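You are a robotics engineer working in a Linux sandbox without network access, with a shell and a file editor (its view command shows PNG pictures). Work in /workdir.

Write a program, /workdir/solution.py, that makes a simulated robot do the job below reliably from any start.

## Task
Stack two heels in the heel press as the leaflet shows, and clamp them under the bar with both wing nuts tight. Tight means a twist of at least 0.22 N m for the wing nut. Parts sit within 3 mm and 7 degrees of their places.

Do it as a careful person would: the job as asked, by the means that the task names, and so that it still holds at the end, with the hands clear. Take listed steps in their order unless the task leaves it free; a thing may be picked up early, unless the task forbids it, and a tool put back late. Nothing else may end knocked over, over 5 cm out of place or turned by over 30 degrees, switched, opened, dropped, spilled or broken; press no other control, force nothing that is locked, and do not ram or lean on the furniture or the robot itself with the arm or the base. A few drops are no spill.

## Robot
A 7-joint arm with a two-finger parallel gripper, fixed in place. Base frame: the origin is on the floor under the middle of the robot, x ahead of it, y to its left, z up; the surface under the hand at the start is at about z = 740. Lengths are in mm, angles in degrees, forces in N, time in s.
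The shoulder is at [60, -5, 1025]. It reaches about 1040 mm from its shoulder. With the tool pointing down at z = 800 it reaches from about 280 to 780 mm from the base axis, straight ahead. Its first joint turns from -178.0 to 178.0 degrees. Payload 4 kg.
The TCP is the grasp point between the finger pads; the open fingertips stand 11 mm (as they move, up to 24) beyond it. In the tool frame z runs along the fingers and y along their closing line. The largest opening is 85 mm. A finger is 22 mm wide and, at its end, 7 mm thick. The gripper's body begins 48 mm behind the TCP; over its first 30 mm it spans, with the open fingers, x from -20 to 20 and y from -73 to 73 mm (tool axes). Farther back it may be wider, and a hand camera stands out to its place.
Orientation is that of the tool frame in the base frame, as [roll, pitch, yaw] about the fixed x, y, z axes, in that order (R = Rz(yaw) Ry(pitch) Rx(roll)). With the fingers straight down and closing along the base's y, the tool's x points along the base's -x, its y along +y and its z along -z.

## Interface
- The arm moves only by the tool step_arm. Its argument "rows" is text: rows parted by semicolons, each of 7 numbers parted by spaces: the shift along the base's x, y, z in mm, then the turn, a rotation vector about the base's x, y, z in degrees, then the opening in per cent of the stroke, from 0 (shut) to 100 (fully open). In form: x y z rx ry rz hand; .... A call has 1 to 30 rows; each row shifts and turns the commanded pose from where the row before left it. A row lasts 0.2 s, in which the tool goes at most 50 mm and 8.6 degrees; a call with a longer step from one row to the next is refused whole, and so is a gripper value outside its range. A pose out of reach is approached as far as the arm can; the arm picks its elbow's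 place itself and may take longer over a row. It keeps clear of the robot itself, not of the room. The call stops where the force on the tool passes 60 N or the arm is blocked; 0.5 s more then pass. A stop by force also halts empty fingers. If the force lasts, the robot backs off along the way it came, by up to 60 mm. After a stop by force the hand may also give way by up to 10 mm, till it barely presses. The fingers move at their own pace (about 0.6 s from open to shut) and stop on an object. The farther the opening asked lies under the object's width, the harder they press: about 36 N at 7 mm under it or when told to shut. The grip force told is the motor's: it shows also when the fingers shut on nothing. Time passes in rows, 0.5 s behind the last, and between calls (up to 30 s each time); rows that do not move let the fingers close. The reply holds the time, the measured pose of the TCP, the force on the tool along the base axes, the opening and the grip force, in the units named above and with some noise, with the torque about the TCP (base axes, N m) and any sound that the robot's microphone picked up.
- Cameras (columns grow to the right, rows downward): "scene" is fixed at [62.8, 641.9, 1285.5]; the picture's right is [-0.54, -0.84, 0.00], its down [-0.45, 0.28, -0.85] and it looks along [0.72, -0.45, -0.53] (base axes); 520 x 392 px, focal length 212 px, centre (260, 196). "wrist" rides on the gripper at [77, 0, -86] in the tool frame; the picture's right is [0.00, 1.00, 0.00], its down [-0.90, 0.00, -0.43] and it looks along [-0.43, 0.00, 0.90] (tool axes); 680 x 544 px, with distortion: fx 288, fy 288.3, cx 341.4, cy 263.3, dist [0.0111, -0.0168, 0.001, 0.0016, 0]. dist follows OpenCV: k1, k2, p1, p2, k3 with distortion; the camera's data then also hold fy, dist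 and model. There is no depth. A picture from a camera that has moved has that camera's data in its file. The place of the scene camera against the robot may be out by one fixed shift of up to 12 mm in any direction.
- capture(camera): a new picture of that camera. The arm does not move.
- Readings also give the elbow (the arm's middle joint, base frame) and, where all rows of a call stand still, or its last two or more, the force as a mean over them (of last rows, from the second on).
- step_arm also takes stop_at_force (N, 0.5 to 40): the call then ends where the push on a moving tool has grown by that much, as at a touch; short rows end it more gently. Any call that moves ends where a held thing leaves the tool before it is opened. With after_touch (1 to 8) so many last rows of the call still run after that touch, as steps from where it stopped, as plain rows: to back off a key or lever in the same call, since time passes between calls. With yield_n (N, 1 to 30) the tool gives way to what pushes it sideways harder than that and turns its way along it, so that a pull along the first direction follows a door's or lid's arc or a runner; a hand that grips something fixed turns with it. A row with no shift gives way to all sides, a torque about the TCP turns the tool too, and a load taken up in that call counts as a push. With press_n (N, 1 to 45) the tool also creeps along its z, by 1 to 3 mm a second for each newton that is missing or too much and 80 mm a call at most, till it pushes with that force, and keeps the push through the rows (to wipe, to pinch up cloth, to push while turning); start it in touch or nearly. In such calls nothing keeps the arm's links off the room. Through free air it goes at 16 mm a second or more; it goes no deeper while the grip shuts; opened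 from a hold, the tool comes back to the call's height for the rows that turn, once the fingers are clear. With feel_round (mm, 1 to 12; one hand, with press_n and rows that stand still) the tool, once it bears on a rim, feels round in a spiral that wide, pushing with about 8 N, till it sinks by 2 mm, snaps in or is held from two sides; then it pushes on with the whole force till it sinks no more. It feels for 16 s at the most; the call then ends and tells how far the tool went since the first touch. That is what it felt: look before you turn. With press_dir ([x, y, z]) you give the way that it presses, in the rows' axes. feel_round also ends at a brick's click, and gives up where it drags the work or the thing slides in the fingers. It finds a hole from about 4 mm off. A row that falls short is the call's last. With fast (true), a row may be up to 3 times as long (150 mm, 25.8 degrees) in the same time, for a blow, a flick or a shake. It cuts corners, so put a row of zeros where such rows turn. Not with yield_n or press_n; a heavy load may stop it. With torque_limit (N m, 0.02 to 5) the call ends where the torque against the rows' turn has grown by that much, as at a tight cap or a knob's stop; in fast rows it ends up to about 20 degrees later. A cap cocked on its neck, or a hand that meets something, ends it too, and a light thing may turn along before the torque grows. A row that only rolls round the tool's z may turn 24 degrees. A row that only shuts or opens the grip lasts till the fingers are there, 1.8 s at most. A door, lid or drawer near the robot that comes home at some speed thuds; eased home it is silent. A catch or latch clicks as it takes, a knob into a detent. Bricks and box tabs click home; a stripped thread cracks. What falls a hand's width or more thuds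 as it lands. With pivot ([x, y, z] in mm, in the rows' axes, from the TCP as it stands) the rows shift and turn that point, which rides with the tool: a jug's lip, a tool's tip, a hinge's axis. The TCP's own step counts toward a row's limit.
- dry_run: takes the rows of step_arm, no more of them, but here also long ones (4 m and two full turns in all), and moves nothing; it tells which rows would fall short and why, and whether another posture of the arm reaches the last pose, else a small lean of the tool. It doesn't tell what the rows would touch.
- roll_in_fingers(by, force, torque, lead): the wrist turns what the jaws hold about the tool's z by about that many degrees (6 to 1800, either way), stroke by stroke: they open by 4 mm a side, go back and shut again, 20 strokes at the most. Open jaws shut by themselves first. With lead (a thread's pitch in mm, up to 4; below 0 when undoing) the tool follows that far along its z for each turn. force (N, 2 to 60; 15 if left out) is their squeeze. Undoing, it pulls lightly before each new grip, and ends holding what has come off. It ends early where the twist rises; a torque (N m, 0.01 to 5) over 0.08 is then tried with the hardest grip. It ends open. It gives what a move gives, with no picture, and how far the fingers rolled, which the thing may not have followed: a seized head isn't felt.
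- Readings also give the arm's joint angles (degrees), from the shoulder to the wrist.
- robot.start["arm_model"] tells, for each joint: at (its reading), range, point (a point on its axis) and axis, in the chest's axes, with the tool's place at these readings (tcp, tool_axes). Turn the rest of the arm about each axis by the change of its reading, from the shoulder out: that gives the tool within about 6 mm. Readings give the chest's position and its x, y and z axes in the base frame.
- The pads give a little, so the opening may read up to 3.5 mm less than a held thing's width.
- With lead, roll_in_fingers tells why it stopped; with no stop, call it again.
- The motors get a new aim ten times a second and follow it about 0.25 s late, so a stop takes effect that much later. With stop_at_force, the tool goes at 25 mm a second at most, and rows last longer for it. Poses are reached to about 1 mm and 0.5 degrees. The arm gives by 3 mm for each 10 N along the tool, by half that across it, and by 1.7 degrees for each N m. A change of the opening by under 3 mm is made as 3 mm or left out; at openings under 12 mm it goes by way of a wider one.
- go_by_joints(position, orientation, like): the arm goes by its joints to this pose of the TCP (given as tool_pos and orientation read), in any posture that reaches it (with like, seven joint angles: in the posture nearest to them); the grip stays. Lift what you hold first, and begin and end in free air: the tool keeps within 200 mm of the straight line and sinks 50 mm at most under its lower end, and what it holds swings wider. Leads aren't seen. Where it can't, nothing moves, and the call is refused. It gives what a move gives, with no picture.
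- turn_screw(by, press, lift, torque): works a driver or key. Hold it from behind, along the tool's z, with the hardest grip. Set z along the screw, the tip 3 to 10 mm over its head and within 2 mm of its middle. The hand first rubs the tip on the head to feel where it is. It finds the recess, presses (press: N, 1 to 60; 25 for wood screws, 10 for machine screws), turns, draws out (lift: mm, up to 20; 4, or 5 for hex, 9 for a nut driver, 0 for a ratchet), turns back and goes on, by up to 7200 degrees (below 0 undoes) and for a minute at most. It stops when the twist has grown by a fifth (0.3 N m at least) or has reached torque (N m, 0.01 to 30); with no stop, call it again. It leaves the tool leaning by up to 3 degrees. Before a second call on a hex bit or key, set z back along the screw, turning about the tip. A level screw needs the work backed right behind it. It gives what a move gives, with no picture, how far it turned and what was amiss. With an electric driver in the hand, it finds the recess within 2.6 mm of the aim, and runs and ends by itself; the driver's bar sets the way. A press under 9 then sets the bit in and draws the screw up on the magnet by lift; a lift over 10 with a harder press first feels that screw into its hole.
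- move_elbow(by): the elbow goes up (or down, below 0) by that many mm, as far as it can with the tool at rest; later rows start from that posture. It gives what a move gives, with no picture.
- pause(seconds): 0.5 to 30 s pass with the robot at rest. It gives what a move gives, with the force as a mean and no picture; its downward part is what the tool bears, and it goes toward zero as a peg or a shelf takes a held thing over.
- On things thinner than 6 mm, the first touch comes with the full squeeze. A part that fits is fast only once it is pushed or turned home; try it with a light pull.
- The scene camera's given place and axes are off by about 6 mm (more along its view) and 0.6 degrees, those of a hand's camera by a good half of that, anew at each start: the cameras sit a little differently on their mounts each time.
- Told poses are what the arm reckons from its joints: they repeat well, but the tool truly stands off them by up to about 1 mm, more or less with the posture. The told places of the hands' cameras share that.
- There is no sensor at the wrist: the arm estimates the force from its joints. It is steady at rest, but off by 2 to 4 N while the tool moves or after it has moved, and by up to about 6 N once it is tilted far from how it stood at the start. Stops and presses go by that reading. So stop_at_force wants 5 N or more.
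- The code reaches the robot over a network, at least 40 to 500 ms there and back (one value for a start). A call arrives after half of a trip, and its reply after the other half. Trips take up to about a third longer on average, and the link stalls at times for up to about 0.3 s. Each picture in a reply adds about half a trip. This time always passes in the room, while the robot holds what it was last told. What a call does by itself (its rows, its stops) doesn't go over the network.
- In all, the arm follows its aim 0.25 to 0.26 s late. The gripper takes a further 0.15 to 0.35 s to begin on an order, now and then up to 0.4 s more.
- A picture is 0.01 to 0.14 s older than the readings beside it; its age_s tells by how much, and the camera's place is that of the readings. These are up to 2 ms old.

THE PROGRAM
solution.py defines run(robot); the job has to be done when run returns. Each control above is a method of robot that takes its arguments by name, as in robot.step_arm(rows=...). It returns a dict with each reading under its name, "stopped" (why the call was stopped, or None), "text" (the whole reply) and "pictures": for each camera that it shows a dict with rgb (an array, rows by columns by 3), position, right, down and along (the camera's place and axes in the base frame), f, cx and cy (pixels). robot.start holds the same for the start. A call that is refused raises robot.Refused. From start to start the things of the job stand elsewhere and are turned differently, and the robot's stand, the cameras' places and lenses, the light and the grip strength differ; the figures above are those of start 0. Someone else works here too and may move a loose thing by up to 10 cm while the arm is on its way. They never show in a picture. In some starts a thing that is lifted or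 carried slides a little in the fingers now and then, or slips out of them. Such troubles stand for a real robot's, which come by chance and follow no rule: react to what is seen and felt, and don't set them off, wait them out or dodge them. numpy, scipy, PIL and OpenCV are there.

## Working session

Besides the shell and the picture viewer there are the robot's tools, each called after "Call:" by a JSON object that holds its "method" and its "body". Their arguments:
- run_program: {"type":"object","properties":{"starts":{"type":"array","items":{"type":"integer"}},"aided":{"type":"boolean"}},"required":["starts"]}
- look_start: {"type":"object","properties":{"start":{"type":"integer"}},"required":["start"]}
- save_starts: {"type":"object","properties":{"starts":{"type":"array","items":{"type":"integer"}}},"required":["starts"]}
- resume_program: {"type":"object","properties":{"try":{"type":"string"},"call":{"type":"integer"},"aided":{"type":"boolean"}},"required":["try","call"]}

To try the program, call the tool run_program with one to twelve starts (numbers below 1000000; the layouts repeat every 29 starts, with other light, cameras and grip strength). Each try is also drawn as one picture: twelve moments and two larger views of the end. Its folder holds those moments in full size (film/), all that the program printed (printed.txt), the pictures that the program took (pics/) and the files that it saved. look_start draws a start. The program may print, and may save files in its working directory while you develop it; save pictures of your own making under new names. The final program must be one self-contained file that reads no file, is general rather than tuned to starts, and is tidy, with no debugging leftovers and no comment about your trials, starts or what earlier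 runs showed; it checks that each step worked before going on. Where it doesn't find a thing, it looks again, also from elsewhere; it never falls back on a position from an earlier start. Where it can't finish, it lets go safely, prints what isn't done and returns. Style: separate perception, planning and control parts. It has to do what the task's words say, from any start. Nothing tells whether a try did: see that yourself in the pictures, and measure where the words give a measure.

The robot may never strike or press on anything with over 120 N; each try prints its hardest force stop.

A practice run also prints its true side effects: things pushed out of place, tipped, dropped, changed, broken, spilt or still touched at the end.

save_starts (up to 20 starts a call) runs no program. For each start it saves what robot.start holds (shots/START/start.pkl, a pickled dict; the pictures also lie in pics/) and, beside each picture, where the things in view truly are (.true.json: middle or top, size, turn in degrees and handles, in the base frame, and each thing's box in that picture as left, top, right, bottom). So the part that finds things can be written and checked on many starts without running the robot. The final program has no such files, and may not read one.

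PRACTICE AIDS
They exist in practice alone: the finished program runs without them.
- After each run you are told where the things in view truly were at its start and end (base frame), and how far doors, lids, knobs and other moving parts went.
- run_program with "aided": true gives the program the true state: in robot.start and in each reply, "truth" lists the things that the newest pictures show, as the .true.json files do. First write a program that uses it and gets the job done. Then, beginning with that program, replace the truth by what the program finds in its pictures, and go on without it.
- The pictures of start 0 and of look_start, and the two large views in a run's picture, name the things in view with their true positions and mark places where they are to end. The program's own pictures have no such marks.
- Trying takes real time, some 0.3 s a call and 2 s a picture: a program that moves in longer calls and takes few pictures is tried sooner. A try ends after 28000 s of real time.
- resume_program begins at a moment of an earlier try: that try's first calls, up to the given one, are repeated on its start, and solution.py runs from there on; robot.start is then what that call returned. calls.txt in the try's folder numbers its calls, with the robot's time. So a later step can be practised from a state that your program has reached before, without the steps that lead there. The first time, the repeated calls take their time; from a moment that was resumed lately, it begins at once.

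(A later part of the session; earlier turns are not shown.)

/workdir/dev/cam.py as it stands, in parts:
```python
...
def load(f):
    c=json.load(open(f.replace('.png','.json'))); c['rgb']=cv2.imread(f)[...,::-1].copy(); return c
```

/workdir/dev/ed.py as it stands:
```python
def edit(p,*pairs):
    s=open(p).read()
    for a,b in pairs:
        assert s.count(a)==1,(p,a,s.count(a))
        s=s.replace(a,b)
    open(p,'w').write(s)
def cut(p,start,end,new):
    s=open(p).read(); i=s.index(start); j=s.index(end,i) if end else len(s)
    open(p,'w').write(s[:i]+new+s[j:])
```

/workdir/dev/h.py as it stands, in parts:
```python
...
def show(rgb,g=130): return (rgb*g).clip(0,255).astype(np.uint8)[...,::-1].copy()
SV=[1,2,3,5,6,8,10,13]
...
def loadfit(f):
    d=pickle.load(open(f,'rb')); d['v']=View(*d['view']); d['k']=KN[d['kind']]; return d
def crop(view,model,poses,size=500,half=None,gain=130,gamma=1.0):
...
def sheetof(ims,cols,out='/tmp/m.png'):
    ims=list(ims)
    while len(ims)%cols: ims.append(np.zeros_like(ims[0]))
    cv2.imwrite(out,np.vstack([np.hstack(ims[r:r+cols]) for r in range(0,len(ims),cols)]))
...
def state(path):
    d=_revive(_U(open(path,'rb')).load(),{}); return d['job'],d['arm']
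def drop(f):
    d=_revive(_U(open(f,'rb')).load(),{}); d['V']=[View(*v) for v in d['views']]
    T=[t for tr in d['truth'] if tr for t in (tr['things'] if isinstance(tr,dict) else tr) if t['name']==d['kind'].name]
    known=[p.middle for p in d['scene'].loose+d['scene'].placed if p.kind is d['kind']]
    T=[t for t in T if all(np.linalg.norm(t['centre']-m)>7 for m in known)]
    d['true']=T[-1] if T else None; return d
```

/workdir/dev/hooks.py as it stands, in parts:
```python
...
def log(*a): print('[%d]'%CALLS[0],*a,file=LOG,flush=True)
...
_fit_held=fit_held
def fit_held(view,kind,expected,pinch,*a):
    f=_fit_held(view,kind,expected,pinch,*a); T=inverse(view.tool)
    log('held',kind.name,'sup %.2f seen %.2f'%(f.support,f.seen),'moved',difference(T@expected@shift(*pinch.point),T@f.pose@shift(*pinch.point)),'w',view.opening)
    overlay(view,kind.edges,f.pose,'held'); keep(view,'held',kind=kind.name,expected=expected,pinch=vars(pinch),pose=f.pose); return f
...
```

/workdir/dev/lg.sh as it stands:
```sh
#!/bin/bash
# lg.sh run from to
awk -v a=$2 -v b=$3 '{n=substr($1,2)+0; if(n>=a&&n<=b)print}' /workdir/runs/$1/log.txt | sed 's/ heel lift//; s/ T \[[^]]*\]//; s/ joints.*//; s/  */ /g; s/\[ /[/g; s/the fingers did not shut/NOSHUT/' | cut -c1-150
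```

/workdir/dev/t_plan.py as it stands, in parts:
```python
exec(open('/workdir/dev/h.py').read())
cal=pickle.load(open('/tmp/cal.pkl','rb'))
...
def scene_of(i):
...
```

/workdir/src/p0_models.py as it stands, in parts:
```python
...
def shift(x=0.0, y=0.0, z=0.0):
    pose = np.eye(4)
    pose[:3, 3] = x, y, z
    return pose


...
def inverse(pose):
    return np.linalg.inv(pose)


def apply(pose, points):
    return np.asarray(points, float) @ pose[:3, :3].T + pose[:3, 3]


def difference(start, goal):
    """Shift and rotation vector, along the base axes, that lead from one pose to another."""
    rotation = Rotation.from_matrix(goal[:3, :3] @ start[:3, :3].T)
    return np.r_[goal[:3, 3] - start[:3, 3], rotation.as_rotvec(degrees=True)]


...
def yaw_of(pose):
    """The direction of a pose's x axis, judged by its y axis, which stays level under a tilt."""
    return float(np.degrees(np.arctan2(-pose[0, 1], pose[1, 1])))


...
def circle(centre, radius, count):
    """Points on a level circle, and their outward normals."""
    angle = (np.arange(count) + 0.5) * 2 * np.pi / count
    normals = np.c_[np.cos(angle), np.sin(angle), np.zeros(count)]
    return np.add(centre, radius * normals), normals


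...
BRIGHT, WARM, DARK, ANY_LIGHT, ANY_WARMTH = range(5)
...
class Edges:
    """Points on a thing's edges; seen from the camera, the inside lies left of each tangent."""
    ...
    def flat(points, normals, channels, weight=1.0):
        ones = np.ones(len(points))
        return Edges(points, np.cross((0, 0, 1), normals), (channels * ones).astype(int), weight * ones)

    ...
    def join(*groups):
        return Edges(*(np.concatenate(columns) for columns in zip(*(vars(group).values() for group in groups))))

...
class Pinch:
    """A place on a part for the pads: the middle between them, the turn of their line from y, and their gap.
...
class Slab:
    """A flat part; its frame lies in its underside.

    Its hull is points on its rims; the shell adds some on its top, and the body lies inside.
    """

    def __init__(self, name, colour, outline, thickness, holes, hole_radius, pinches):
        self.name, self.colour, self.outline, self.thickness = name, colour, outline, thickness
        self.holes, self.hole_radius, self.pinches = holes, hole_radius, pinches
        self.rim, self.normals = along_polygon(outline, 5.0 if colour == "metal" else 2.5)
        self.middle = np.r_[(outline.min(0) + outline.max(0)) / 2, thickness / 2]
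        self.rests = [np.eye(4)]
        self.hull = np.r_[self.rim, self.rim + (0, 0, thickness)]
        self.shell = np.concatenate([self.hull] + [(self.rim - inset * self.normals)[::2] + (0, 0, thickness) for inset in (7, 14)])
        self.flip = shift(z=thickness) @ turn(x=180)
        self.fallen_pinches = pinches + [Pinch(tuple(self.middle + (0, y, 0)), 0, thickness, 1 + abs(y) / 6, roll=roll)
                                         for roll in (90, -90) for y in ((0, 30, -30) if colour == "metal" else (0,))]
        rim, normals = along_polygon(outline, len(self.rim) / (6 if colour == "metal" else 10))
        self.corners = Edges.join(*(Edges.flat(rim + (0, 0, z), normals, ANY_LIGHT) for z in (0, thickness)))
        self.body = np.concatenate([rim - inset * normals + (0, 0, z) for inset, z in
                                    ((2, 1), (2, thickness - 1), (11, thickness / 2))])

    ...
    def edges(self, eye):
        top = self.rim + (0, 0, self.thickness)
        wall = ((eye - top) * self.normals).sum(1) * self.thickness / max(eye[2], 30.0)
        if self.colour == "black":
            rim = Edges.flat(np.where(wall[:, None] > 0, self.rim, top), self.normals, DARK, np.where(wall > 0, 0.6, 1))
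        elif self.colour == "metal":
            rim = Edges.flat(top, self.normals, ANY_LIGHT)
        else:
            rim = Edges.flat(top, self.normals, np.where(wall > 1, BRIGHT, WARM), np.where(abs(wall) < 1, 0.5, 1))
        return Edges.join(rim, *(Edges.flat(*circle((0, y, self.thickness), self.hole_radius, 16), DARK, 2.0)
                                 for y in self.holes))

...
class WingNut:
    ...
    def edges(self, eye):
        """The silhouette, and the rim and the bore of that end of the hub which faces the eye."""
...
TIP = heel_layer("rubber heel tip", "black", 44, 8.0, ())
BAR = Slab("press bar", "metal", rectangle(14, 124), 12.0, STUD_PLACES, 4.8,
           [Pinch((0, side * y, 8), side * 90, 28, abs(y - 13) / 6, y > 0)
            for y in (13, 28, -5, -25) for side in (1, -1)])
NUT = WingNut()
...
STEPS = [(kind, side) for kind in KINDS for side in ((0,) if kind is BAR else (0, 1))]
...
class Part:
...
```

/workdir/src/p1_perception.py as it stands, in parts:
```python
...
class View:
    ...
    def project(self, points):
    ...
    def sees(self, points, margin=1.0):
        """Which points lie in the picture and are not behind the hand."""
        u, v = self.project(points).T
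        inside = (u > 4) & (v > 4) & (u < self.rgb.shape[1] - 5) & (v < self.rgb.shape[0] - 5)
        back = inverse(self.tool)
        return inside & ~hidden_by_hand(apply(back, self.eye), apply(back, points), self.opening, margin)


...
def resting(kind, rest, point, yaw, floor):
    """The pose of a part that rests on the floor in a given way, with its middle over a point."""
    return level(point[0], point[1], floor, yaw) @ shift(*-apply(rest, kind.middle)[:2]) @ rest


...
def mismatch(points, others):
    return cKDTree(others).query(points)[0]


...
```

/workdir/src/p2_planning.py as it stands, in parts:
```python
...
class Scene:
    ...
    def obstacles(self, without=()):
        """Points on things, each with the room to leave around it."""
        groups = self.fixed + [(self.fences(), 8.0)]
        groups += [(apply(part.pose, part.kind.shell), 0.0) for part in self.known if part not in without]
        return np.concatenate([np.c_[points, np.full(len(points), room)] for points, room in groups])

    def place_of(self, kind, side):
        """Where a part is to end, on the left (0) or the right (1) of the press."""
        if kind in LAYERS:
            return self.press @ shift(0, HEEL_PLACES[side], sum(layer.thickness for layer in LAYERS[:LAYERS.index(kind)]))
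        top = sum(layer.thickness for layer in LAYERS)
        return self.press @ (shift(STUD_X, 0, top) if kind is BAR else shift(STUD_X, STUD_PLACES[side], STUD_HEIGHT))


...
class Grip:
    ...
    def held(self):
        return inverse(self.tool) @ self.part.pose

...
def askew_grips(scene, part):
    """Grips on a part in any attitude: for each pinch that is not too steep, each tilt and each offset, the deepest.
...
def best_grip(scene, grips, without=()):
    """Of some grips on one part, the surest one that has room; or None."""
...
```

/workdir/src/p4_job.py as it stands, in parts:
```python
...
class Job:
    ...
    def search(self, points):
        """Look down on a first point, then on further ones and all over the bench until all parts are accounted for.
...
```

View /workdir/runs/028_start13/film.png

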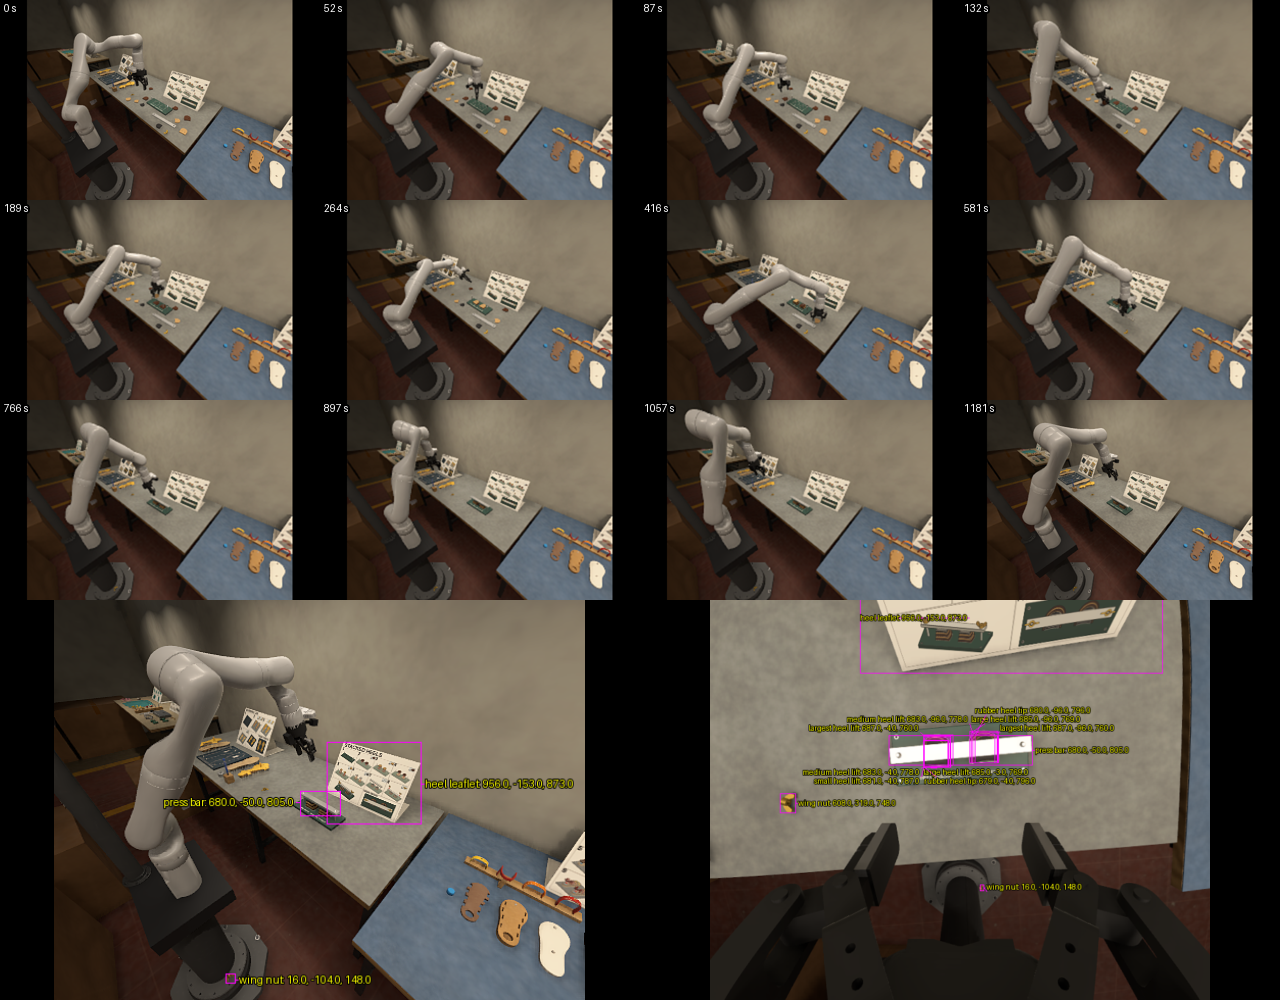

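```bash
cd /workdir; dev/lg.sh 028_start15 186 260; echo ...; dev/lg.sh 028_start15 345 434
```

```text
[186] DEV DROP rubber heel tip [-62. -50. 109.]
[189] TROUBLE in advance dev drop
[189] RECOVER 36.4 36 True
[191] search [[629. -96. 864.]
[201] rest find_fallen rubber heel tip GONE [594.17 -110.68 743.51]
[201] inspect rubber heel tip [599. -116. 760.] 4 (array([594.17, -110.68, 775.57]), 'slant 64', 'askew', 'flipped')
[201] parts press[492, -24] wing[725, 15] wing[739, -116] rubber[594, -111]
[201] === advance rubber heel tip 1 clock 468.2 real 395
[201] take rubber heel tip [594.17 -110.68 775.57] slant 64 tilt -15 roll 17 askew flipped pinch -90 45 open 59.0
[205] stop_a=8 pos [593.2, -105.0, 793.4] F [-0.6, 1.1, 0.7] w 59.6 
[207] set down slant 140 tool slant 62
[210] stop_a=6 pos [510.6, -260.2, 760.9] F [1.1, -1.1, 3.6] w 43.2 stopped in row 17: touch
[212] search [[527. -250. 758.]] missing ['rubber heel tip']
[214] parts press[492, -24] wing[725, 15] wing[739, -116] rubber[518, -256]
[214] === advance rubber heel tip 1 clock 510.4 real 429
[216] rest aim rubber heel tip moved [0.07 -0.11 -0.36 0. -0.01 0.29]
[216] take rubber heel tip [518.07 -256.3 743.14] slant 0 tilt 0 roll 0 pinch -90 45 open 59.0
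[219] stop_a=8 pos [517.6, -256.3, 761.9] F [0.1, 1.2, 2.1] w 59.6 
[222] held rubber heel tip sup 0.92 seen 0.92 moved [-0.88 0.19 0.96 -0.36 1.89 -0.5 ] w 43.2
[223] pos [584.3, -159.4, 863.4] F [-0.1, 0.5, 0.8] w 36.4 stopped in row 13: the held thing left the tool
[223] TROUBLE in advance the arm did not get through (stopped in row 13: the held thing left the tool; the commanded pose is now the measured one)
[223] RECOVER 36.4 36 True
[225] search [[584. -159. 863.]
[235] rest find_fallen rubber heel tip GONE [559.13 -181.61 743.51]
[235] inspect rubber heel tip [560. -182. 743.] 4 (array([559.13, -181.61, 753.67]), 'slant 32', 'askew', 'flipped')
[235] parts press[492, -24] wing[725, 15] wing[739, -116] rubber[559, -182]
[235] === advance rubber heel tip 1 clock 554.4 real 464
[235] take rubber heel tip [559.13 -181.61 753.67] slant 32 tilt -15 roll 1 askew flipped pinch 0 44 open 58.0
[239] stop_a=8 pos [559.0, -181.6, 765.1] F [-1.3, 0.6, 1.4] w 58.0 
[241] set down slant 109 tool slant 62
[244] stop_a=6 pos [516.2, -257.1, 764.9] F [1.4, -0.1, 2.0] w 42.8 stopped in row 19: touch
[246] search [[526. -251. 762.]] missing ['rubber heel tip']
[248] parts press[492, -24] wing[725, 15] wing[739, -116] rubber[508, -263]
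[248] === advance rubber heel tip 1 clock 594.8 real 496
[251] rest aim rubber heel tip moved [0.17 0.37 -0.38 -0.01 -0.01 0.54]
[251] take rubber heel tip [507.97 -262.2 743.13] slant 0 tilt 0 roll 0 pinch 90 45 open 59.0
[254] stop_a=8 pos [507.9, -262.4, 762.4] F [0.0, 0.8, 2.1] w 58.4 
[257] held rubber heel tip sup 0.98 seen 0.89 moved [-0.57 0.7 0.88 0.41 1.98 0.48] w 43.2
[258] pos [628.3, -96.9, 863.2] F [-0.7, 0.5, 0.4] w 36.0 stopped in row 23: the held thing left the tool
[258] TROUBLE in advance the arm did not get through (stopped in row 23: the held thing left the tool; the commanded pose is now the measured one)
[258] RECOVER 36.0 36 True
[260] search [[628. -97. 863.]
...
[348] stop_a=6 pos [534.4, 190.7, 763.1] F [1.3, -0.1, 0.7] w 41.6 stopped in row 19: touch
[350] === advance wing nut 0 clock 854.1 real 736
[352] rest aim wing nut moved [-13.44 -1.38 -1.7 -3.94 -29.11 1.06]
[352] take wing nut [532.31 187.59 750.23] slant 0 tilt 0 roll 0 pinch 0 42.0 open 56.0
[355] stop_a=8 pos [532.5, 187.7, 768.3] F [0.3, 1.0, 2.0] w 56.4 
[358] held wing nut sup 0.89 seen 0.88 moved [-0.79 0.52 1.58 -0. -0.26 -0.01] w 41.6
[360] held wing nut sup 0.96 seen 0.88 moved [-0.48 -0.08 0.6 0.07 -0.27 0.11] w 41.6
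[362] stop_a=6 pos [629.1, 59.0, 847.3] F [-0.7, 0.7, 1.3] w 41.6 stopped in row 18: touch
[364] torque=0.45 pos [630.3, 55.3, 847.2] F [1.3, -0.1, 5.7] w 41.6 
[368] held wing nut sup 0.93 seen 0.90 moved [-1.19 0.16 2.38 0.91 -5.85 -5.46] w 41.6
[370] stop_a=6 pos [628.5, 58.8, 849.1] F [-0.3, 1.6, 1.7] w 41.6 stopped in row 18: touch
[372] torque=0.45 pos [629.0, 58.0, 845.2] F [0.6, -0.2, 1.2] w 32.5 stopped in row 3: the held thing left the tool
[372] TROUBLE in start_nut the wrist did not get round (stopped in row 3: the held thing left the tool; the commanded pose is now the measured one)
[372] TROUBLE in advance the wrist did not get round (stopped in row 3: the held thing left the tool; the commanded pose is now the measured one)
[372] RECOVER 32.5 33.0 True
[375] search [[629. 58. 845.]
[385] rest find_fallen wing nut GONE [629.32 57.43 750.51]
[385] inspect wing nut [633. 55. 760.] 4 (array([629.32, 57.43, 827.16]), 'slant 2', 'askew', '')
[385] parts wing[739, -116] wing[629, 57]
[385] === advance wing nut 0 clock 934.7 real 808
[385] take wing nut [629.32 57.43 827.16] slant 2 tilt 0 roll -1 askew pinch 180 42.0 open 56.0
[389] stop_a=8 pos [629.8, 57.6, 844.6] F [0.0, 1.7, 0.6] w 56.4 
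[391] set down slant 1 tool slant 0
[394] stop_a=6 pos [545.9, 169.5, 767.7] F [0.0, 1.2, 1.1] w 41.6 stopped in row 19: touch
[396] search [[546. 169. 750.]] missing ['wing nut']
[400] parts wing[739, -116] wing[545, 169]
[400] === advance wing nut 0 clock 978.3 real 839
[402] rest aim wing nut moved [0.95 0.07 -0.11 -0. -0.01 -1.92]
[402] take wing nut [545.75 169.43 750.38] slant 0 tilt 0 roll 0 pinch 0 42.0 open 56.0
[405] stop_a=8 pos [545.8, 169.4, 767.3] F [0.1, -0.1, 1.2] w 56.4 
[408] held wing nut sup 0.96 seen 0.88 moved [-1.44 0.47 1.64 0. -0.31 0.08] w 41.6
[410] held wing nut sup 0.97 seen 0.88 moved [-0.45 -0. 0.53 0.04 -0.26 0.44] w 41.6
[412] stop_a=6 pos [630.3, 58.0, 848.0] F [1.4, -1.3, 1.2] w 41.6 stopped in row 16: touch
[414] torque=0.45 pos [629.1, 56.2, 847.2] F [4.1, -1.7, 4.7] w 41.6 
[418] === advance wing nut 1 clock 1022.2 real 877
[421] rest aim wing nut moved [-0.57 0.11 -0.22 1.31 0.47 5.14]
[421] take wing nut [738.68 -115.53 747.6 ] slant 93 tilt 0 roll 0 pinch 0 42.0 open 56.0
[424] stop_a=8 pos [741.0, -118.8, 761.1] F [0.1, 0.1, 1.4] w 54.5 
[426] set down slant 31 tool slant 62
[427] DEV DROP wing nut [58. -101. 108.]
[430] TROUBLE in set_down dev drop
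[430] TROUBLE in advance dev drop
[430] RECOVER 33.2 33.0 True
[432] search [[600. -201. 864.]
[434] parts wing[639, 107]
[434] === advance wing nut 1 clock 1054.6 real 903
[434] TROUBLE in advance the fingers have no room at the wing nut
[434] RECOVER 41.2 41.2 False
```

```bash
cd /workdir; dev/lg.sh 028_start16 208 402 | grep -v "^\[[0-9]*\] stop_a" | head -70
```

```text
[212] held rubber heel tip sup 0.98 seen 0.90 moved [-1.97 -0.25 0.69 -0.39 1.58 -0.45] w 42.9
[213] DEV DROP rubber heel tip [-3. 88. 108.]
[216] TROUBLE in advance dev drop
[216] RECOVER 35.8 36 True
[218] search [[578. 57. 865.]
[228] rest find_fallen rubber heel tip GONE [569.08 99.32 744.33]
[228] inspect rubber heel tip [571. 101. 760.] 4 (array([569.08, 99.32, 781.92]), 'slant 74', 'askew', '')
[228] parts press[415, -28] rubber[556, -393] wing[688, 73] wing[498, 109] rubber[569, 99]
[228] === advance rubber heel tip 0 clock 505.1 real 423
[231] rest aim wing nut moved [0.47 -1.37 1.62 2.06 -2.17 -0.71]
[231] take wing nut [498.8 108.05 748.9 ] slant 90 tilt 0 roll 0 pinch 0 20.0 open 25.0
[237] set down slant 90 tool slant 0
[242] === advance rubber heel tip 0 clock 542.7 real 457
[245] rest aim wing nut moved [0.18 -0.25 0.77 15.79 11.22 1.62]
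[245] take wing nut [688.12 72.32 749.54] slant 89 tilt 15 roll 0 pinch 180 42.0 open 56.0
[250] set down slant 89 tool slant 15
[251] DEV DROP wing nut [91. 40. 108.]
[254] TROUBLE in set_down dev drop
[254] TROUBLE in advance dev drop
[254] RECOVER 33.3 33.0 True
[256] search [[624. -47. 865.]
[266] inspect wing nut [726. 77. 749.] 4 (array([725.85, 78.17, 747.19]), 'slant 123', '', '')
[266] parts press[415, -28] rubber[556, -393] rubber[569, 99] wing[537, 221] wing[726, 78]
[266] === advance rubber heel tip 0 clock 591.9 real 499
[269] rest aim wing nut moved [-2.29 -1.23 -1.5 15.56 -9.42 -1.8 ]
[269] take wing nut [534.83 219.94 747.61] slant 91 tilt 0 roll 0 pinch 0 42.0 open 56.0
[274] set down slant 91 tool slant 0
[279] === advance rubber heel tip 0 clock 631.5 real 528
[281] rest aim wing nut moved [0.48 0.71 0.11 0.83 -0.14 -0.39]
[281] take wing nut [537.87 221.88 747.72] slant 91 tilt 0 roll 0 pinch 0 42.0 open 56.0
[286] set down slant 91 tool slant 0
[291] === advance rubber heel tip 0 clock 661.0 real 548
[293] rest aim wing nut moved [-0.56 0.27 0.22 -1.16 0.93 1.04]
[293] take wing nut [536.82 221.25 747.84] slant 92 tilt 0 roll 0 pinch 0 42.0 open 56.0
[298] set down slant 92 tool slant 0
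[303] === advance rubber heel tip 0 clock 690.8 real 572
[305] rest aim wing nut moved [-0.41 0.53 -0.01 1.21 -0.49 0.63]
[305] take wing nut [537.42 221.64 747.74] slant 91 tilt 0 roll 0 pinch 0 42.0 open 56.0
[310] set down slant 91 tool slant 0
[315] === advance rubber heel tip 0 clock 720.6 real 598
[317] rest aim wing nut moved [-0.31 0.73 0.4 0.25 0.56 0.05]
[317] take wing nut [537.08 222.04 747.94] slant 92 tilt 0 roll 0 pinch 0 42.0 open 56.0
[322] set down slant 92 tool slant 0
[327] === advance rubber heel tip 0 clock 750.1 real 623
[329] rest aim wing nut moved [0.01 0.6 -0.3 0.18 -0.04 0.44]
[329] take wing nut [537.32 221.64 747.84] slant 92 tilt 0 roll 0 pinch 0 42.0 open 56.0
[334] set down slant 92 tool slant 0
[339] === advance rubber heel tip 0 clock 779.7 real 649
[341] rest aim wing nut moved [0.06 0.56 -0.06 -0.51 -0.12 -0.02]
[341] take wing nut [537.71 222.03 747.78] slant 92 tilt 0 roll 0 pinch 0 42.0 open 56.0
[346] set down slant 92 tool slant 0
[351] === advance rubber heel tip 0 clock 809.9 real 676
[353] rest aim wing nut moved [0.04 0.61 -0.04 -0. -0.65 0.11]
[353] take wing nut [537.41 221.6 747.84] slant 91 tilt 0 roll 0 pinch 0 42.0 open 56.0
[358] set down slant 91 tool slant 0
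[363] === advance rubber heel tip 0 clock 839.4 real 700
[365] rest aim wing nut moved [0.15 0.48 0.03 -0.26 0.4 0.18]
[365] take wing nut [537.89 221.92 747.87] slant 92 tilt 0 roll 0 pinch 0 42.0 open 56.0
[370] set down slant 92 tool slant 0
[375] === advance rubber heel tip 0 clock 869.1 real 724
[377] rest aim wing nut moved [-0.26 0.56 -0.15 0.59 0. 0.37]
[377] take wing nut [537.44 221.62 747.82] slant 92 tilt 0 roll 0 pinch 0 42.0 open 56.0
[382] set down slant 92 tool slant 0
[387] === advance rubber heel tip 0 clock 898.5 real 748
[389] rest aim wing nut moved [-0.22 0.66 -0.02 -1.37 0.22 2. ]
[389] take wing nut [537.16 222.03 747.7 ] slant 92 tilt 0 roll 0 pinch 0 42.0 open 56.0
[394] set down slant 92 tool slant 0
```

```bash
cd /workdir; dev/lg.sh 028_start13 226 290; echo; dev/lg.sh 028_start14 196 225; grep -h "held press" runs/026_*/log.txt runs/028_start15/log.txt | cut -c1-120
```

```text
[227] stacked rubber heel tip sup 0.97 seen 1.00 moved [0.03 -0.82 -0.78 0.03 0.01 0.2 ]
[227] === advance rubber heel tip 1 clock 462.5 real 404
[230] rest aim rubber heel tip moved [-0.83 2.17 -0.41 -0. -0.02 0.05]
[230] take rubber heel tip [489.59 -225.85 742.7 ] slant 0 tilt 0 roll 0 pinch -90 45 open 59.0
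[233] stop_a=8 pos [489.3, -225.6, 762.1] F [0.4, -2.4, -0.3] w 59.2 
[236] held rubber heel tip sup 0.54 seen 0.90 moved [-0.94 -0.37 -0.34 -0.01 1.18 -0.79] w 42.8
[236] TROUBLE in advance the rubber heel tip was not made out in the fingers
[236] RECOVER 42.8 36 True
[237] set down slant 0 tool slant 0
[240] stop_a=6 pos [556.3, 130.4, 762.2] F [0.2, 0.5, -0.8] w 42.8 stopped in row 19: touch
[242] search [[489. -226. 864.]
[244] parts press[564, -210] wing[483, -314] wing[607, 321] rubber[556, 130]
[244] === advance rubber heel tip 1 clock 499.1 real 437
[246] rest aim rubber heel tip moved [-0.06 0.3 0.08 -0.01 0. 0.12]
[246] take rubber heel tip [556.41 130.75 742.38] slant 0 tilt 10 roll 0 pinch -90 45 open 59.0
[249] stop_a=8 pos [554.9, 130.5, 763.6] F [0.4, 0.2, -0.4] w 59.2 
[252] held rubber heel tip sup 1.00 seen 0.90 moved [-0.98 -0.34 0.09 -0.25 1.51 -0.35] w 42.8
[254] held rubber heel tip sup 0.76 seen 0.90 moved [-0.94 -0.28 -0.09 -0.14 0.83 -0.36] w 42.8
[256] stop_a=10 pos [679.0, -94.0, 815.7] F [-3.8, 0.7, 9.0] w 42.8 
[259] stacked rubber heel tip sup 0.96 seen 1.00 moved [0.13 0.03 -0.71 -0.01 0.01 -0.1 ]
[259] === advance press bar 0 clock 528.1 real 470
[262] rest aim press bar moved [0.38 -0.39 -0.36 0.14 0.01 -0.04]
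[262] take press bar [564.12 -210.46 744.5 ] slant 0 tilt 0 roll 0 pinch -90 28 open 42.0
[265] stop_a=8 pos [566.2, -238.8, 763.8] F [0.3, -2.2, 0.5] w 42.4 
[268] held press bar sup 0.93 seen 0.54 moved [0.28 -0.22 4.92 0.1 0.89 -0.01] w 28.1
[268] TROUBLE in advance the press bar has slid toward the fingertips
[268] RECOVER 28.1 19 True
[269] set down slant 0 tool slant 1
[272] stop_a=6 pos [534.0, -181.4, 764.4] F [0.9, -2.2, -1.2] w 28.1 
[274] search [[566. -239. 864.]
[276] parts wing[483, -314] wing[607, 321] press[537, -209]
[276] === advance press bar 0 clock 566.4 real 502
[278] rest aim press bar moved [0.37 -0.84 0.3 0.11 0.01 -0. ]
[278] take press bar [537.52 -210.15 740.39] slant 1 tilt 0 roll 0 pinch 90 28 open 42.0
[281] stop_a=8 pos [540.4, -238.4, 764.0] F [-1.0, -0.5, -0.2] w 42.4 
[284] held press bar sup 0.96 seen 0.54 moved [-0.25 -0.22 0.51 0. 1.16 -0.12] w 28.1
[286] held press bar sup 0.80 seen 0.53 moved [0. 0.05 -0.82 0.08 -0.63 -0.02] w 28.1
[288] stop_a=10 pos [680.1, -78.3, 823.4] F [0.5, -1.2, -1.4] w 28.1 

[197] rest aim press bar moved [-0.33 -1.09 -0.54 -0.15 0.01 -0.07]
[197] take press bar [462.86 87.31 745.15] slant 0 tilt 0 roll 0 pinch 90 28 open 42.0
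[200] stop_a=8 pos [464.1, 115.5, 764.6] F [0.0, 1.2, -0.5] w 41.4 
[203] held press bar sup 0.97 seen 0.53 moved [0.17 0.14 4.87 -0.35 0.54 -0.01] w 28.1
[203] TROUBLE in advance the press bar has slid toward the fingertips
[203] RECOVER 28.1 19 True
[204] set down slant 0 tool slant 1
[207] stop_a=6 pos [563.7, 232.1, 764.8] F [-0.5, 0.9, -0.8] w 28.1 
[209] search [[464. 115. 864.]
[211] parts wing[683, -32] wing[454, -80] press[540, 222]
[211] === advance press bar 0 clock 410.0 real 360
[213] rest aim press bar moved [-0.86 -1.29 -0.54 -0.03 0.06 0.05]
[213] take press bar [538.77 220.93 740.11] slant 0 tilt 10 roll 0 pinch 90 28 open 42.0
[216] stop_a=8 pos [562.6, 231.5, 766.7] F [1.5, 1.9, 0.7] w 42.5 
[219] held press bar sup 1.00 seen 0.50 moved [-0.54 0.16 0.38 0.04 0.42 0.1 ] w 28.1
[221] held press bar sup 0.99 seen 0.48 moved [0.24 -0.29 -3.55 0.62 -1.41 0.21] w 28.1
[223] stop_a=10 pos [580.5, -26.3, 826.5] F [-2.1, 1.4, 5.3] w 28.1 
[200] held press bar sup 0.97 seen 0.59 moved [ 1.11 -0.05  5.71 -0.27  0.94 -0.1 ] w 28.1
[216] held press bar sup 0.90 seen 0.58 moved [ 0.74 -0.14 -0.11 -0.01  0.02 -0.13] w 28.1
[218] held press bar sup 0.84 seen 0.57 moved [-0.2   0.02 -0.22  0.22  0.48 -0.09] w 28.1
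[239] held press bar sup 0.87 seen 0.49 moved [ 0.85 -0.3   0.72  0.09 -1.6   0.37] w 28.0
[241] held press bar sup 1.00 seen 0.44 moved [-0.13  1.17  0.17 -0.22  0.5  -0.61] w 28.0
[214] held press bar sup 0.97 seen 0.54 moved [ 1.19 -0.12  3.3   0.    0.37 -0.11] w 28.1
[216] held press bar sup 0.85 seen 0.54 moved [-0.24 -0.08 -0.45  0.29  0.43  0.01] w 28.1
[245] held press bar sup 0.95 seen 0.44 moved [ 0.73  0.97  0.83 -0.06 -1.95 -0.39] w 27.9
[247] held press bar sup 0.99 seen 0.44 moved [-0.17 -0.02 -0.29 -0.12  0.38  0.03] w 27.9
[218] held press bar sup 0.98 seen 0.58 moved [ 1.22  0.02  2.78 -0.04 -0.38 -0.  ] w 28.0
[220] held press bar sup 0.83 seen 0.58 moved [-0.14 -0.14  0.05  0.1   0.41  0.01] w 28.0
[205] held press bar sup 0.83 seen 0.56 moved [ 0.22  0.25  4.18 -0.29  0.74 -0.02] w 28.1
[207] held press bar sup 0.84 seen 0.56 moved [-0.07  0.06 -0.27 -0.11  0.02 -0.  ] w 28.1
[251] held press bar sup 0.93 seen 0.46 moved [ 0.72  0.87  0.26 -0.12 -1.11 -0.41] w 27.9
[253] held press bar sup 0.99 seen 0.45 moved [-0.21  0.02 -0.19 -0.31  0.51  0.06] w 27.9
[328] held press bar sup 0.89 seen 0.47 moved [ 0.54 -0.22  0.45 -0.01 -1.91  0.37] w 28.1
[330] held press bar sup 0.87 seen 0.50 moved [-0.09  0.26  0.35  0.16  0.83 -0.24] w 28.1
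```

```bash
cd /workdir; cat > /tmp/a.py <<'E'
exec(open('/workdir/dev/h.py').read())
ims=[]
for f in ['028_start13/fits/268','028_start14/fits/203','028_start14/fits/221']:
    d=loadfit('runs/%s_held.pkl'%f); v=d['v']; im=show(v.rgb); im=cv2.resize(im,None,fx=2,fy=2,interpolation=cv2.INTER_CUBIC)
    for pose,col in ((d['expected'],(0,0,255)),(d['pose'],(0,255,0))):
        P=apply(pose,BAR.edges(apply(inverse(pose),v.eye)).points)
        for q,s in zip(v.project(P),v.sees(P)):
            if s: cv2.circle(im,tuple(np.round((2*q+.5)*16).astype(int)),16,col,-1,cv2.LINE_AA,4)
    ims.append(im[:1000,480:880])
d=loadfit('runs/028_start13/fits/236_held.pkl'); ims.append(np.vstack([crop(d['v'],TIP.edges,[d['pose']],400),np.zeros((600,400,3),np.uint8)]))
sheetof(ims,4)
E
python3 /tmp/a.py
```

```text
(no output)
```

View /tmp/m.png

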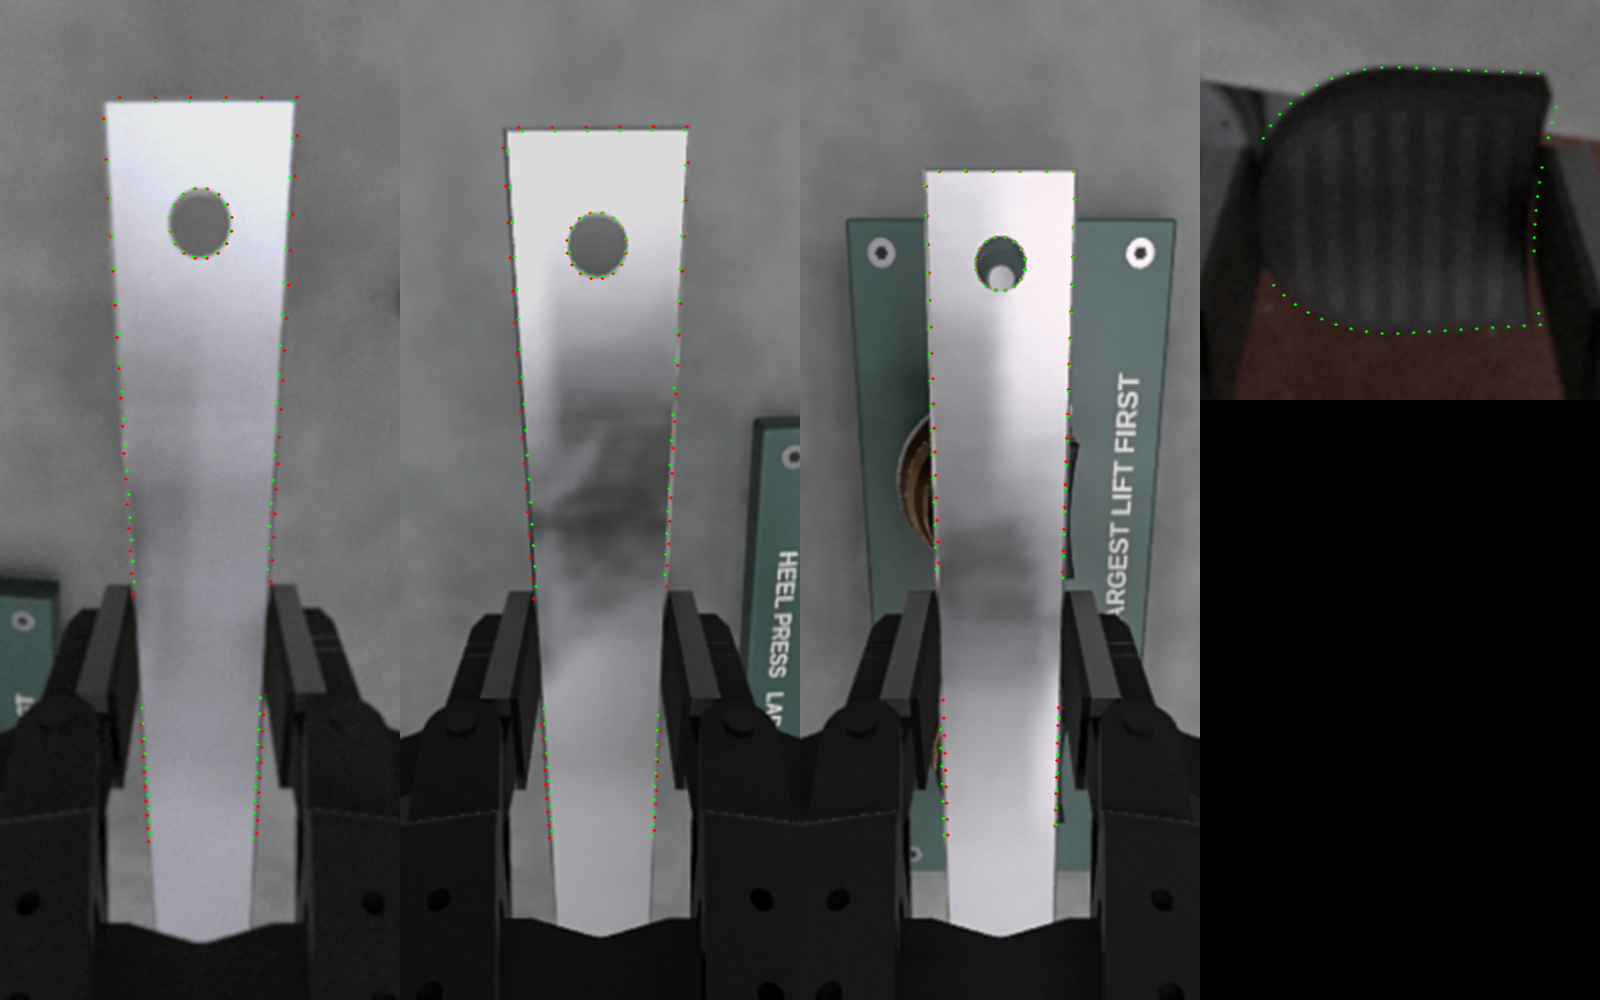

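```bash
cd /workdir; awk '$1>=360&&$1<=372' runs/028_start15/joints.txt | sed 's/\] \[[^]]*\] \[[^]]*\] \([0-9.]*\) [0-9.]*$/] \1/' | cut -c1-120; cat > /tmp/a.py <<'E'
exec(open('/workdir/dev/h.py').read())
D=[]
for f in sorted(glob.glob('runs/02[568]*/fits/*_held.pkl')):
    d=pickle.load(open(f,'rb'))
    if d['kind']=='press bar' and f.split('/')[1] not in [x[0] for x in D]: D.append((f.split('/')[1],loadfit(f)))
rim=BAR.rim.copy()
for inset in (0,.3,.45,.6):
    BAR.rim=rim-inset*BAR.normals; out=[]
    for n,d in D:
        v=d['v']; p=Pinch(**d['pinch']); f=fit_held(v,BAR,d['expected'],p); T=inverse(v.tool)
        m=difference(T@d['expected']@shift(*p.point),T@f.pose@shift(*p.point)); out.append('%.1f/%.1f/%d'%(m[0],m[2],100*f.support))
    print(inset,' '.join(out))
E
python3 /tmp/a.py
```

```text
361 step_arm [629.1, 59.1, 855.5] [179.7, -0.4, 55.0] 41.6
362 step_arm [629.1, 59.0, 847.3] [179.7, -0.4, 55.0] 41.6
363 step_arm [629.4, 59.0, 847.3] [179.6, -0.4, 55.0] 41.6
364 step_arm [630.3, 55.3, 847.2] [-179.7, -0.4, -124.8] 41.6
365 step_arm [628.9, 55.6, 849.3] [-179.9, -0.6, -124.9] 41.6
366 step_arm [628.8, 55.6, 863.9] [-179.9, -0.6, -124.8] 41.6
367 step_arm [629.2, 58.9, 863.3] [-179.8, -0.5, 54.7] 41.6
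369 step_arm [628.2, 58.5, 857.4] [179.4, -6.4, 49.7] 41.6
370 step_arm [628.5, 58.8, 849.1] [179.5, -6.4, 49.7] 41.6
371 step_arm [628.8, 59.1, 849.0] [179.4, -6.4, 49.7] 41.6
372 step_arm [629.0, 58.0, 845.2] [179.2, -6.5, 34.5] 32.5
0 1.3/0.4/94 0.3/3.3/98 1.2/0.3/98 1.1/5.7/96 0.9/0.7/87 1.2/3.3/96 0.7/0.8/94 1.2/2.8/97 0.2/4.2/83 0.7/0.3/92 0.3/4.9/93 0.2/4.9/96 0.5/0.5/89
0.3 1.1/-0.8/92 0.0/0.1/86 1.0/-0.7/97 0.8/2.5/95 0.6/0.1/85 0.9/2.1/94 0.4/0.6/93 1.0/1.5/97 -0.1/1.7/86 0.5/-0.7/92 0.2/2.0/94 0.1/1.8/94 0.6/1.9/91
0.45 1.0/-3.4/91 -0.0/0.1/79 0.9/-2.9/95 0.7/1.8/96 0.5/-0.1/83 0.8/1.2/92 0.3/0.4/97 0.9/0.6/97 -0.2/0.9/84 0.3/-2.8/93 0.1/1.3/92 0.1/1.0/92 0.5/1.3/91
0.6 0.8/-4.7/89 -0.1/-0.2/79 0.8/-4.0/88 0.6/0.9/94 0.3/-2.7/86 0.6/0.4/93 0.2/0.1/96 0.8/-0.1/97 -0.4/0.2/86 0.2/-4.1/96 0.1/0.6/92 0.2/0.3/91 0.5/0.5/89
```

```bash
cd /workdir; for r in runs/02[568]_*; do python3 - $r <<'E'
import sys,re
L=open(sys.argv[1]+'/log.txt').read().split('\n'); out=[]; held=[]
for l in L:
    if 'take wing' in l: held=[]; 
    if 'held wing' in l: held.append([float(x) for x in re.search(r'moved \[([^]]*)\]',l).group(1).split()])
    if 'torque=0.45' in l:
        import numpy as np
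        h=np.sum(held,0); F=re.search(r'F \[([^]]*)\]',l).group(1)
        out.append('%s x%.1f z%.1f p%.0f F(%s)'%('RETRY' if len(held)>2 else '',h[0],h[2],h[4],F.replace(' ','')))
print(sys.argv[1][5:],' | '.join(out))
E
done
```

```text
025_start2 
025_start3  x-0.2 z1.0 p0 F(-0.8,2.5,5.3) |  x-0.6 z1.0 p0 F(-2.7,1.5,3.9)
025_start4  x-0.5 z1.1 p-0 F(-1.1,3.0,4.7) |  x-0.6 z1.1 p0 F(-5.1,2.8,7.4)
025_start5 
026_start10  x-0.3 z0.9 p0 F(-0.2,-0.7,8.7) |  x-0.3 z0.9 p0 F(1.9,0.6,6.1)
026_start11  x-1.2 z1.4 p-0 F(-0.7,-2.0,2.5) |  x-0.9 z1.3 p-0 F(-3.8,0.0,3.7)
026_start12  x-1.4 z2.1 p-0 F(-1.8,-0.6,7.2) |  x-0.9 z2.1 p-0 F(-2.8,-2.7,5.0)
026_start2 
026_start6  x-1.5 z1.3 p-0 F(-1.5,-1.6,4.8) |  x-1.4 z1.2 p-0 F(-6.2,-0.3,5.6)
026_start7  x-0.7 z1.9 p-0 F(3.3,-3.8,5.2) |  x-0.3 z1.5 p-0 F(0.2,-1.1,6.1)
026_start8  x-1.5 z0.9 p-0 F(-3.9,-3.7,8.4) |  x-1.4 z0.5 p-0 F(-3.2,0.2,7.1)
026_start9  x-1.2 z1.2 p-0 F(0.8,-0.6,5.7) |  x-1.2 z2.5 p-0 F(-4.0,0.7,7.6)
028_start13 
028_start14  x-1.1 z0.8 p-0 F(-3.8,0.3,5.8) |  x-0.3 z0.6 p-0 F(2.5,-1.0,4.4)
028_start15  x-1.3 z2.2 p-1 F(1.3,-0.1,5.7) | RETRY x-2.5 z4.6 p-6 F(0.6,-0.2,1.2) |  x-1.9 z2.2 p-1 F(4.1,-1.7,4.7)
028_start16 
```

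```bash
cd /workdir; cat > /tmp/a.py <<'E'
exec(open('/workdir/dev/h.py').read())
d=drop('runs/027_start13/drop_brass.pkl'); print(d['true'])
# tip stuck case
job,arm=state('runs/028_start16/state/228.pkl'); sc=job['scene']; p=[q for q in sc.loose if q.askew][0]
print(inverse(sc.press)@p.pose, len(askew_grips(sc,p)))
ims=[cv2.imread('runs/028_start16/ov/228_fallen.png')]
ims+= [cv2.imread('runs/028_start15/ov/%d_fallen.png'%i) for i in (201,235,385)]
sheetof(ims,4)
E
python3 /tmp/a.py
```

```text
{'name': 'wing nut', 'centre': [706.0, -56.0, 767.0], 'size': [42.0, 17.0, 22.0], 'yaw': -6.0, 'tilt': 0, 'foot_top_z': [756.0, 778.0]}
[[ 0.14 -0.52 -0.84 -5.19]
 [ 0.31  0.83 -0.46 99.17]
 [ 0.94 -0.19  0.28 22.13]
 [ 0.    0.    0.    1.  ]] 0
```

View /tmp/m.png

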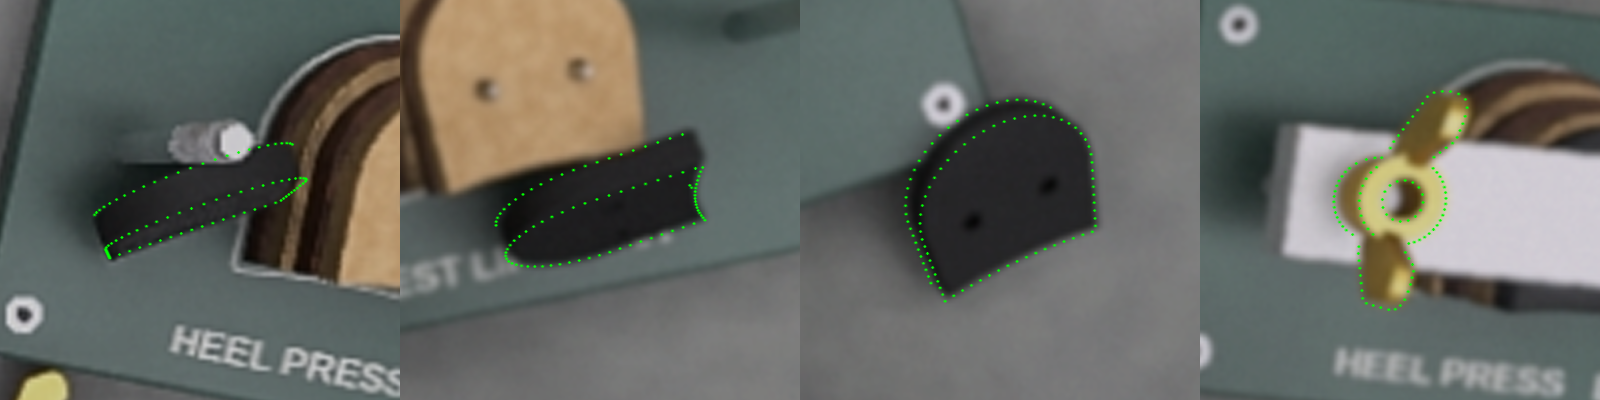

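```bash
cd /workdir; python3 - <<'E'
exec(open('dev/ed.py').read())
edit('src/p0_models.py',
("""        self.fallen_pinches = pinches + [Pinch(tuple(self.middle + (0, y, 0)), 0, thickness, 1 + abs(y) / 6, roll=roll)
                                         for roll in (90, -90) for y in ((0, 30, -30) if colour == "metal" else (0,))]
""","""        offsets = [(0, 30, 0), (0, -30, 0)] if colour == "metal" else circle((0, 0, 0), 13, 6)[0]
        self.fallen_pinches = pinches + [Pinch(tuple(self.middle + offset), 0, thickness, 1 + np.linalg.norm(offset) / 6, roll=roll)
                                         for roll in (90, -90) for offset in (np.zeros(3), *offsets)]
"""),
("""            rim = Edges.flat(top, self.normals, ANY_LIGHT)
""","""            rim = Edges.flat(top - self.CHAMFER * self.normals, self.normals, ANY_LIGHT)
"""),
("""    Its hull is points on its rims; the shell adds some on its top, and the body lies inside.
    \"\"\"
""","""    Its hull is points on its rims; the shell adds some on its top, and the body lies inside.
    \"\"\"
    CHAMFER = 0.3
"""))
E
cat > dev/t_plate2.py <<'E'
__name__='x'
exec(open('/workdir/dev/t_plan.py').read())
rng=np.random.default_rng(int(sys.argv[1])); from collections import Counter; C=Counter()
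job,arm=state('runs/028_start16/state/228.pkl'); sc=job['scene']; p=[q for q in sc.loose if q.askew][0]
g=best_grip(sc,askew_grips(sc,p)); print('stuck tip',g and (g.pinch.width,g.tilt,g.doubt))
for rep in range(int(sys.argv[2])):
    sc=scene_of(SV[rep%8]); n=11 if sys.argv[3]=='nut' else int(rng.integers(10)); k=STEPS[n][0]
    sc.placed=[Part(kk,sc.place_of(kk,s)) for kk,s in STEPS[:n]]; sc.loose=[]
    while True:
        q=apply(sc.press,(rng.uniform(-50,50),rng.uniform(-130,130),0)); ri=rng.choice(5,p=[.3,.15,.15,.2,.2]) if k is NUT else 0
        p=Part(k,resting(k,k.rests[ri],q,rng.uniform(0,360),sc.press[2,3]),True)
        o=sc.obstacles(); o=o[o[:,2]>sc.press[2,3]+1]; o=o[o[:,2]<sc.press[2,3]+30]
        inside=any(cv2.pointPolygonTest(cv2.convexHull(np.float32(apply(a.pose,a.kind.hull)[:,:2])),tuple(b),False)>0 for a,B in [(a,[q[:2]]) for a in sc.placed if a.kind is not BAR]+[(p,o[np.linalg.norm(o[:,:2]-q[:2],axis=1)<30,:2])] for b in B)
        if not inside and mismatch(apply(p.pose,k.hull)[:,:2],o[:,:2]).min()>1.5: break
    sc.loose=[p]; t=time.time(); g=best_grip(sc,askew_grips(sc,p))
    if g is None: print('NO',k.name,ri,apply(inverse(sc.press),p.middle)[:2].round(),round(yaw_of(inverse(sc.press)@p.pose)),'%.0fs'%(time.time()-t))
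    C[g and (round(g.pinch.width),g.doubt>30)]+=1
print(C)
E
(python3 dev/t_plate2.py 1 40 nut > /tmp/f0 2>&1 & python3 dev/t_plate2.py 2 40 lay > /tmp/f1 2>&1; wait; cat /tmp/f0 /tmp/f1)
```

```text
stuck tip (8.0, -15, np.float64(11.681074066619843))
NO wing nut 2 [-46.   7.] -23 3s
NO wing nut 2 [14. 92.] 94 2s
NO wing nut 3 [-35.  83.] -77 2s
NO wing nut 4 [36. 94.] 170 3s
NO wing nut 0 [ 31. 121.] 173 1s
NO wing nut 0 [ 50. -67.] 26 2s
NO wing nut 0 [-20.  90.] -96 2s
NO wing nut 0 [-38. -36.] -144 3s
NO wing nut 3 [-47.  80.] -76 2s
NO wing nut 1 [  34. -115.] 157 2s
NO wing nut 3 [ -13. -115.] 17 2s
NO wing nut 2 [ -25. -104.] -130 2s
NO wing nut 0 [31. -9.] 58 2s
NO wing nut 3 [ 45. 120.] 100 1s
NO wing nut 0 [ 37. -79.] 142 2s
NO wing nut 2 [-36.  15.] 47 2s
NO wing nut 1 [  40. -105.] 119 2s
NO wing nut 3 [ 37. -95.] -117 2s
Counter({None: 18, (42, np.False_): 10, (20, np.True_): 4, (3, np.False_): 4, (42, np.True_): 3, (17, np.False_): 1})
stuck tip (8.0, -15, np.float64(11.681074066619843))
NO rubber heel tip 0 [  39. -101.] -148 3s
NO rubber heel tip 0 [  33. -103.] 105 3s
NO largest heel lift 0 [-34. -79.] -131 2s
Counter({(54, np.False_): 7, (55, np.False_): 6, (50, np.False_): 5, (59, np.False_): 3, (58, np.False_): 3, None: 3, (44, np.False_): 2, (47, np.False_): 2, (46, np.False_): 2, (53, np.False_): 2, (51, np.False_): 2, (70, np.False_): 1, (60, np.False_): 1, (45, np.False_): 1})
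```

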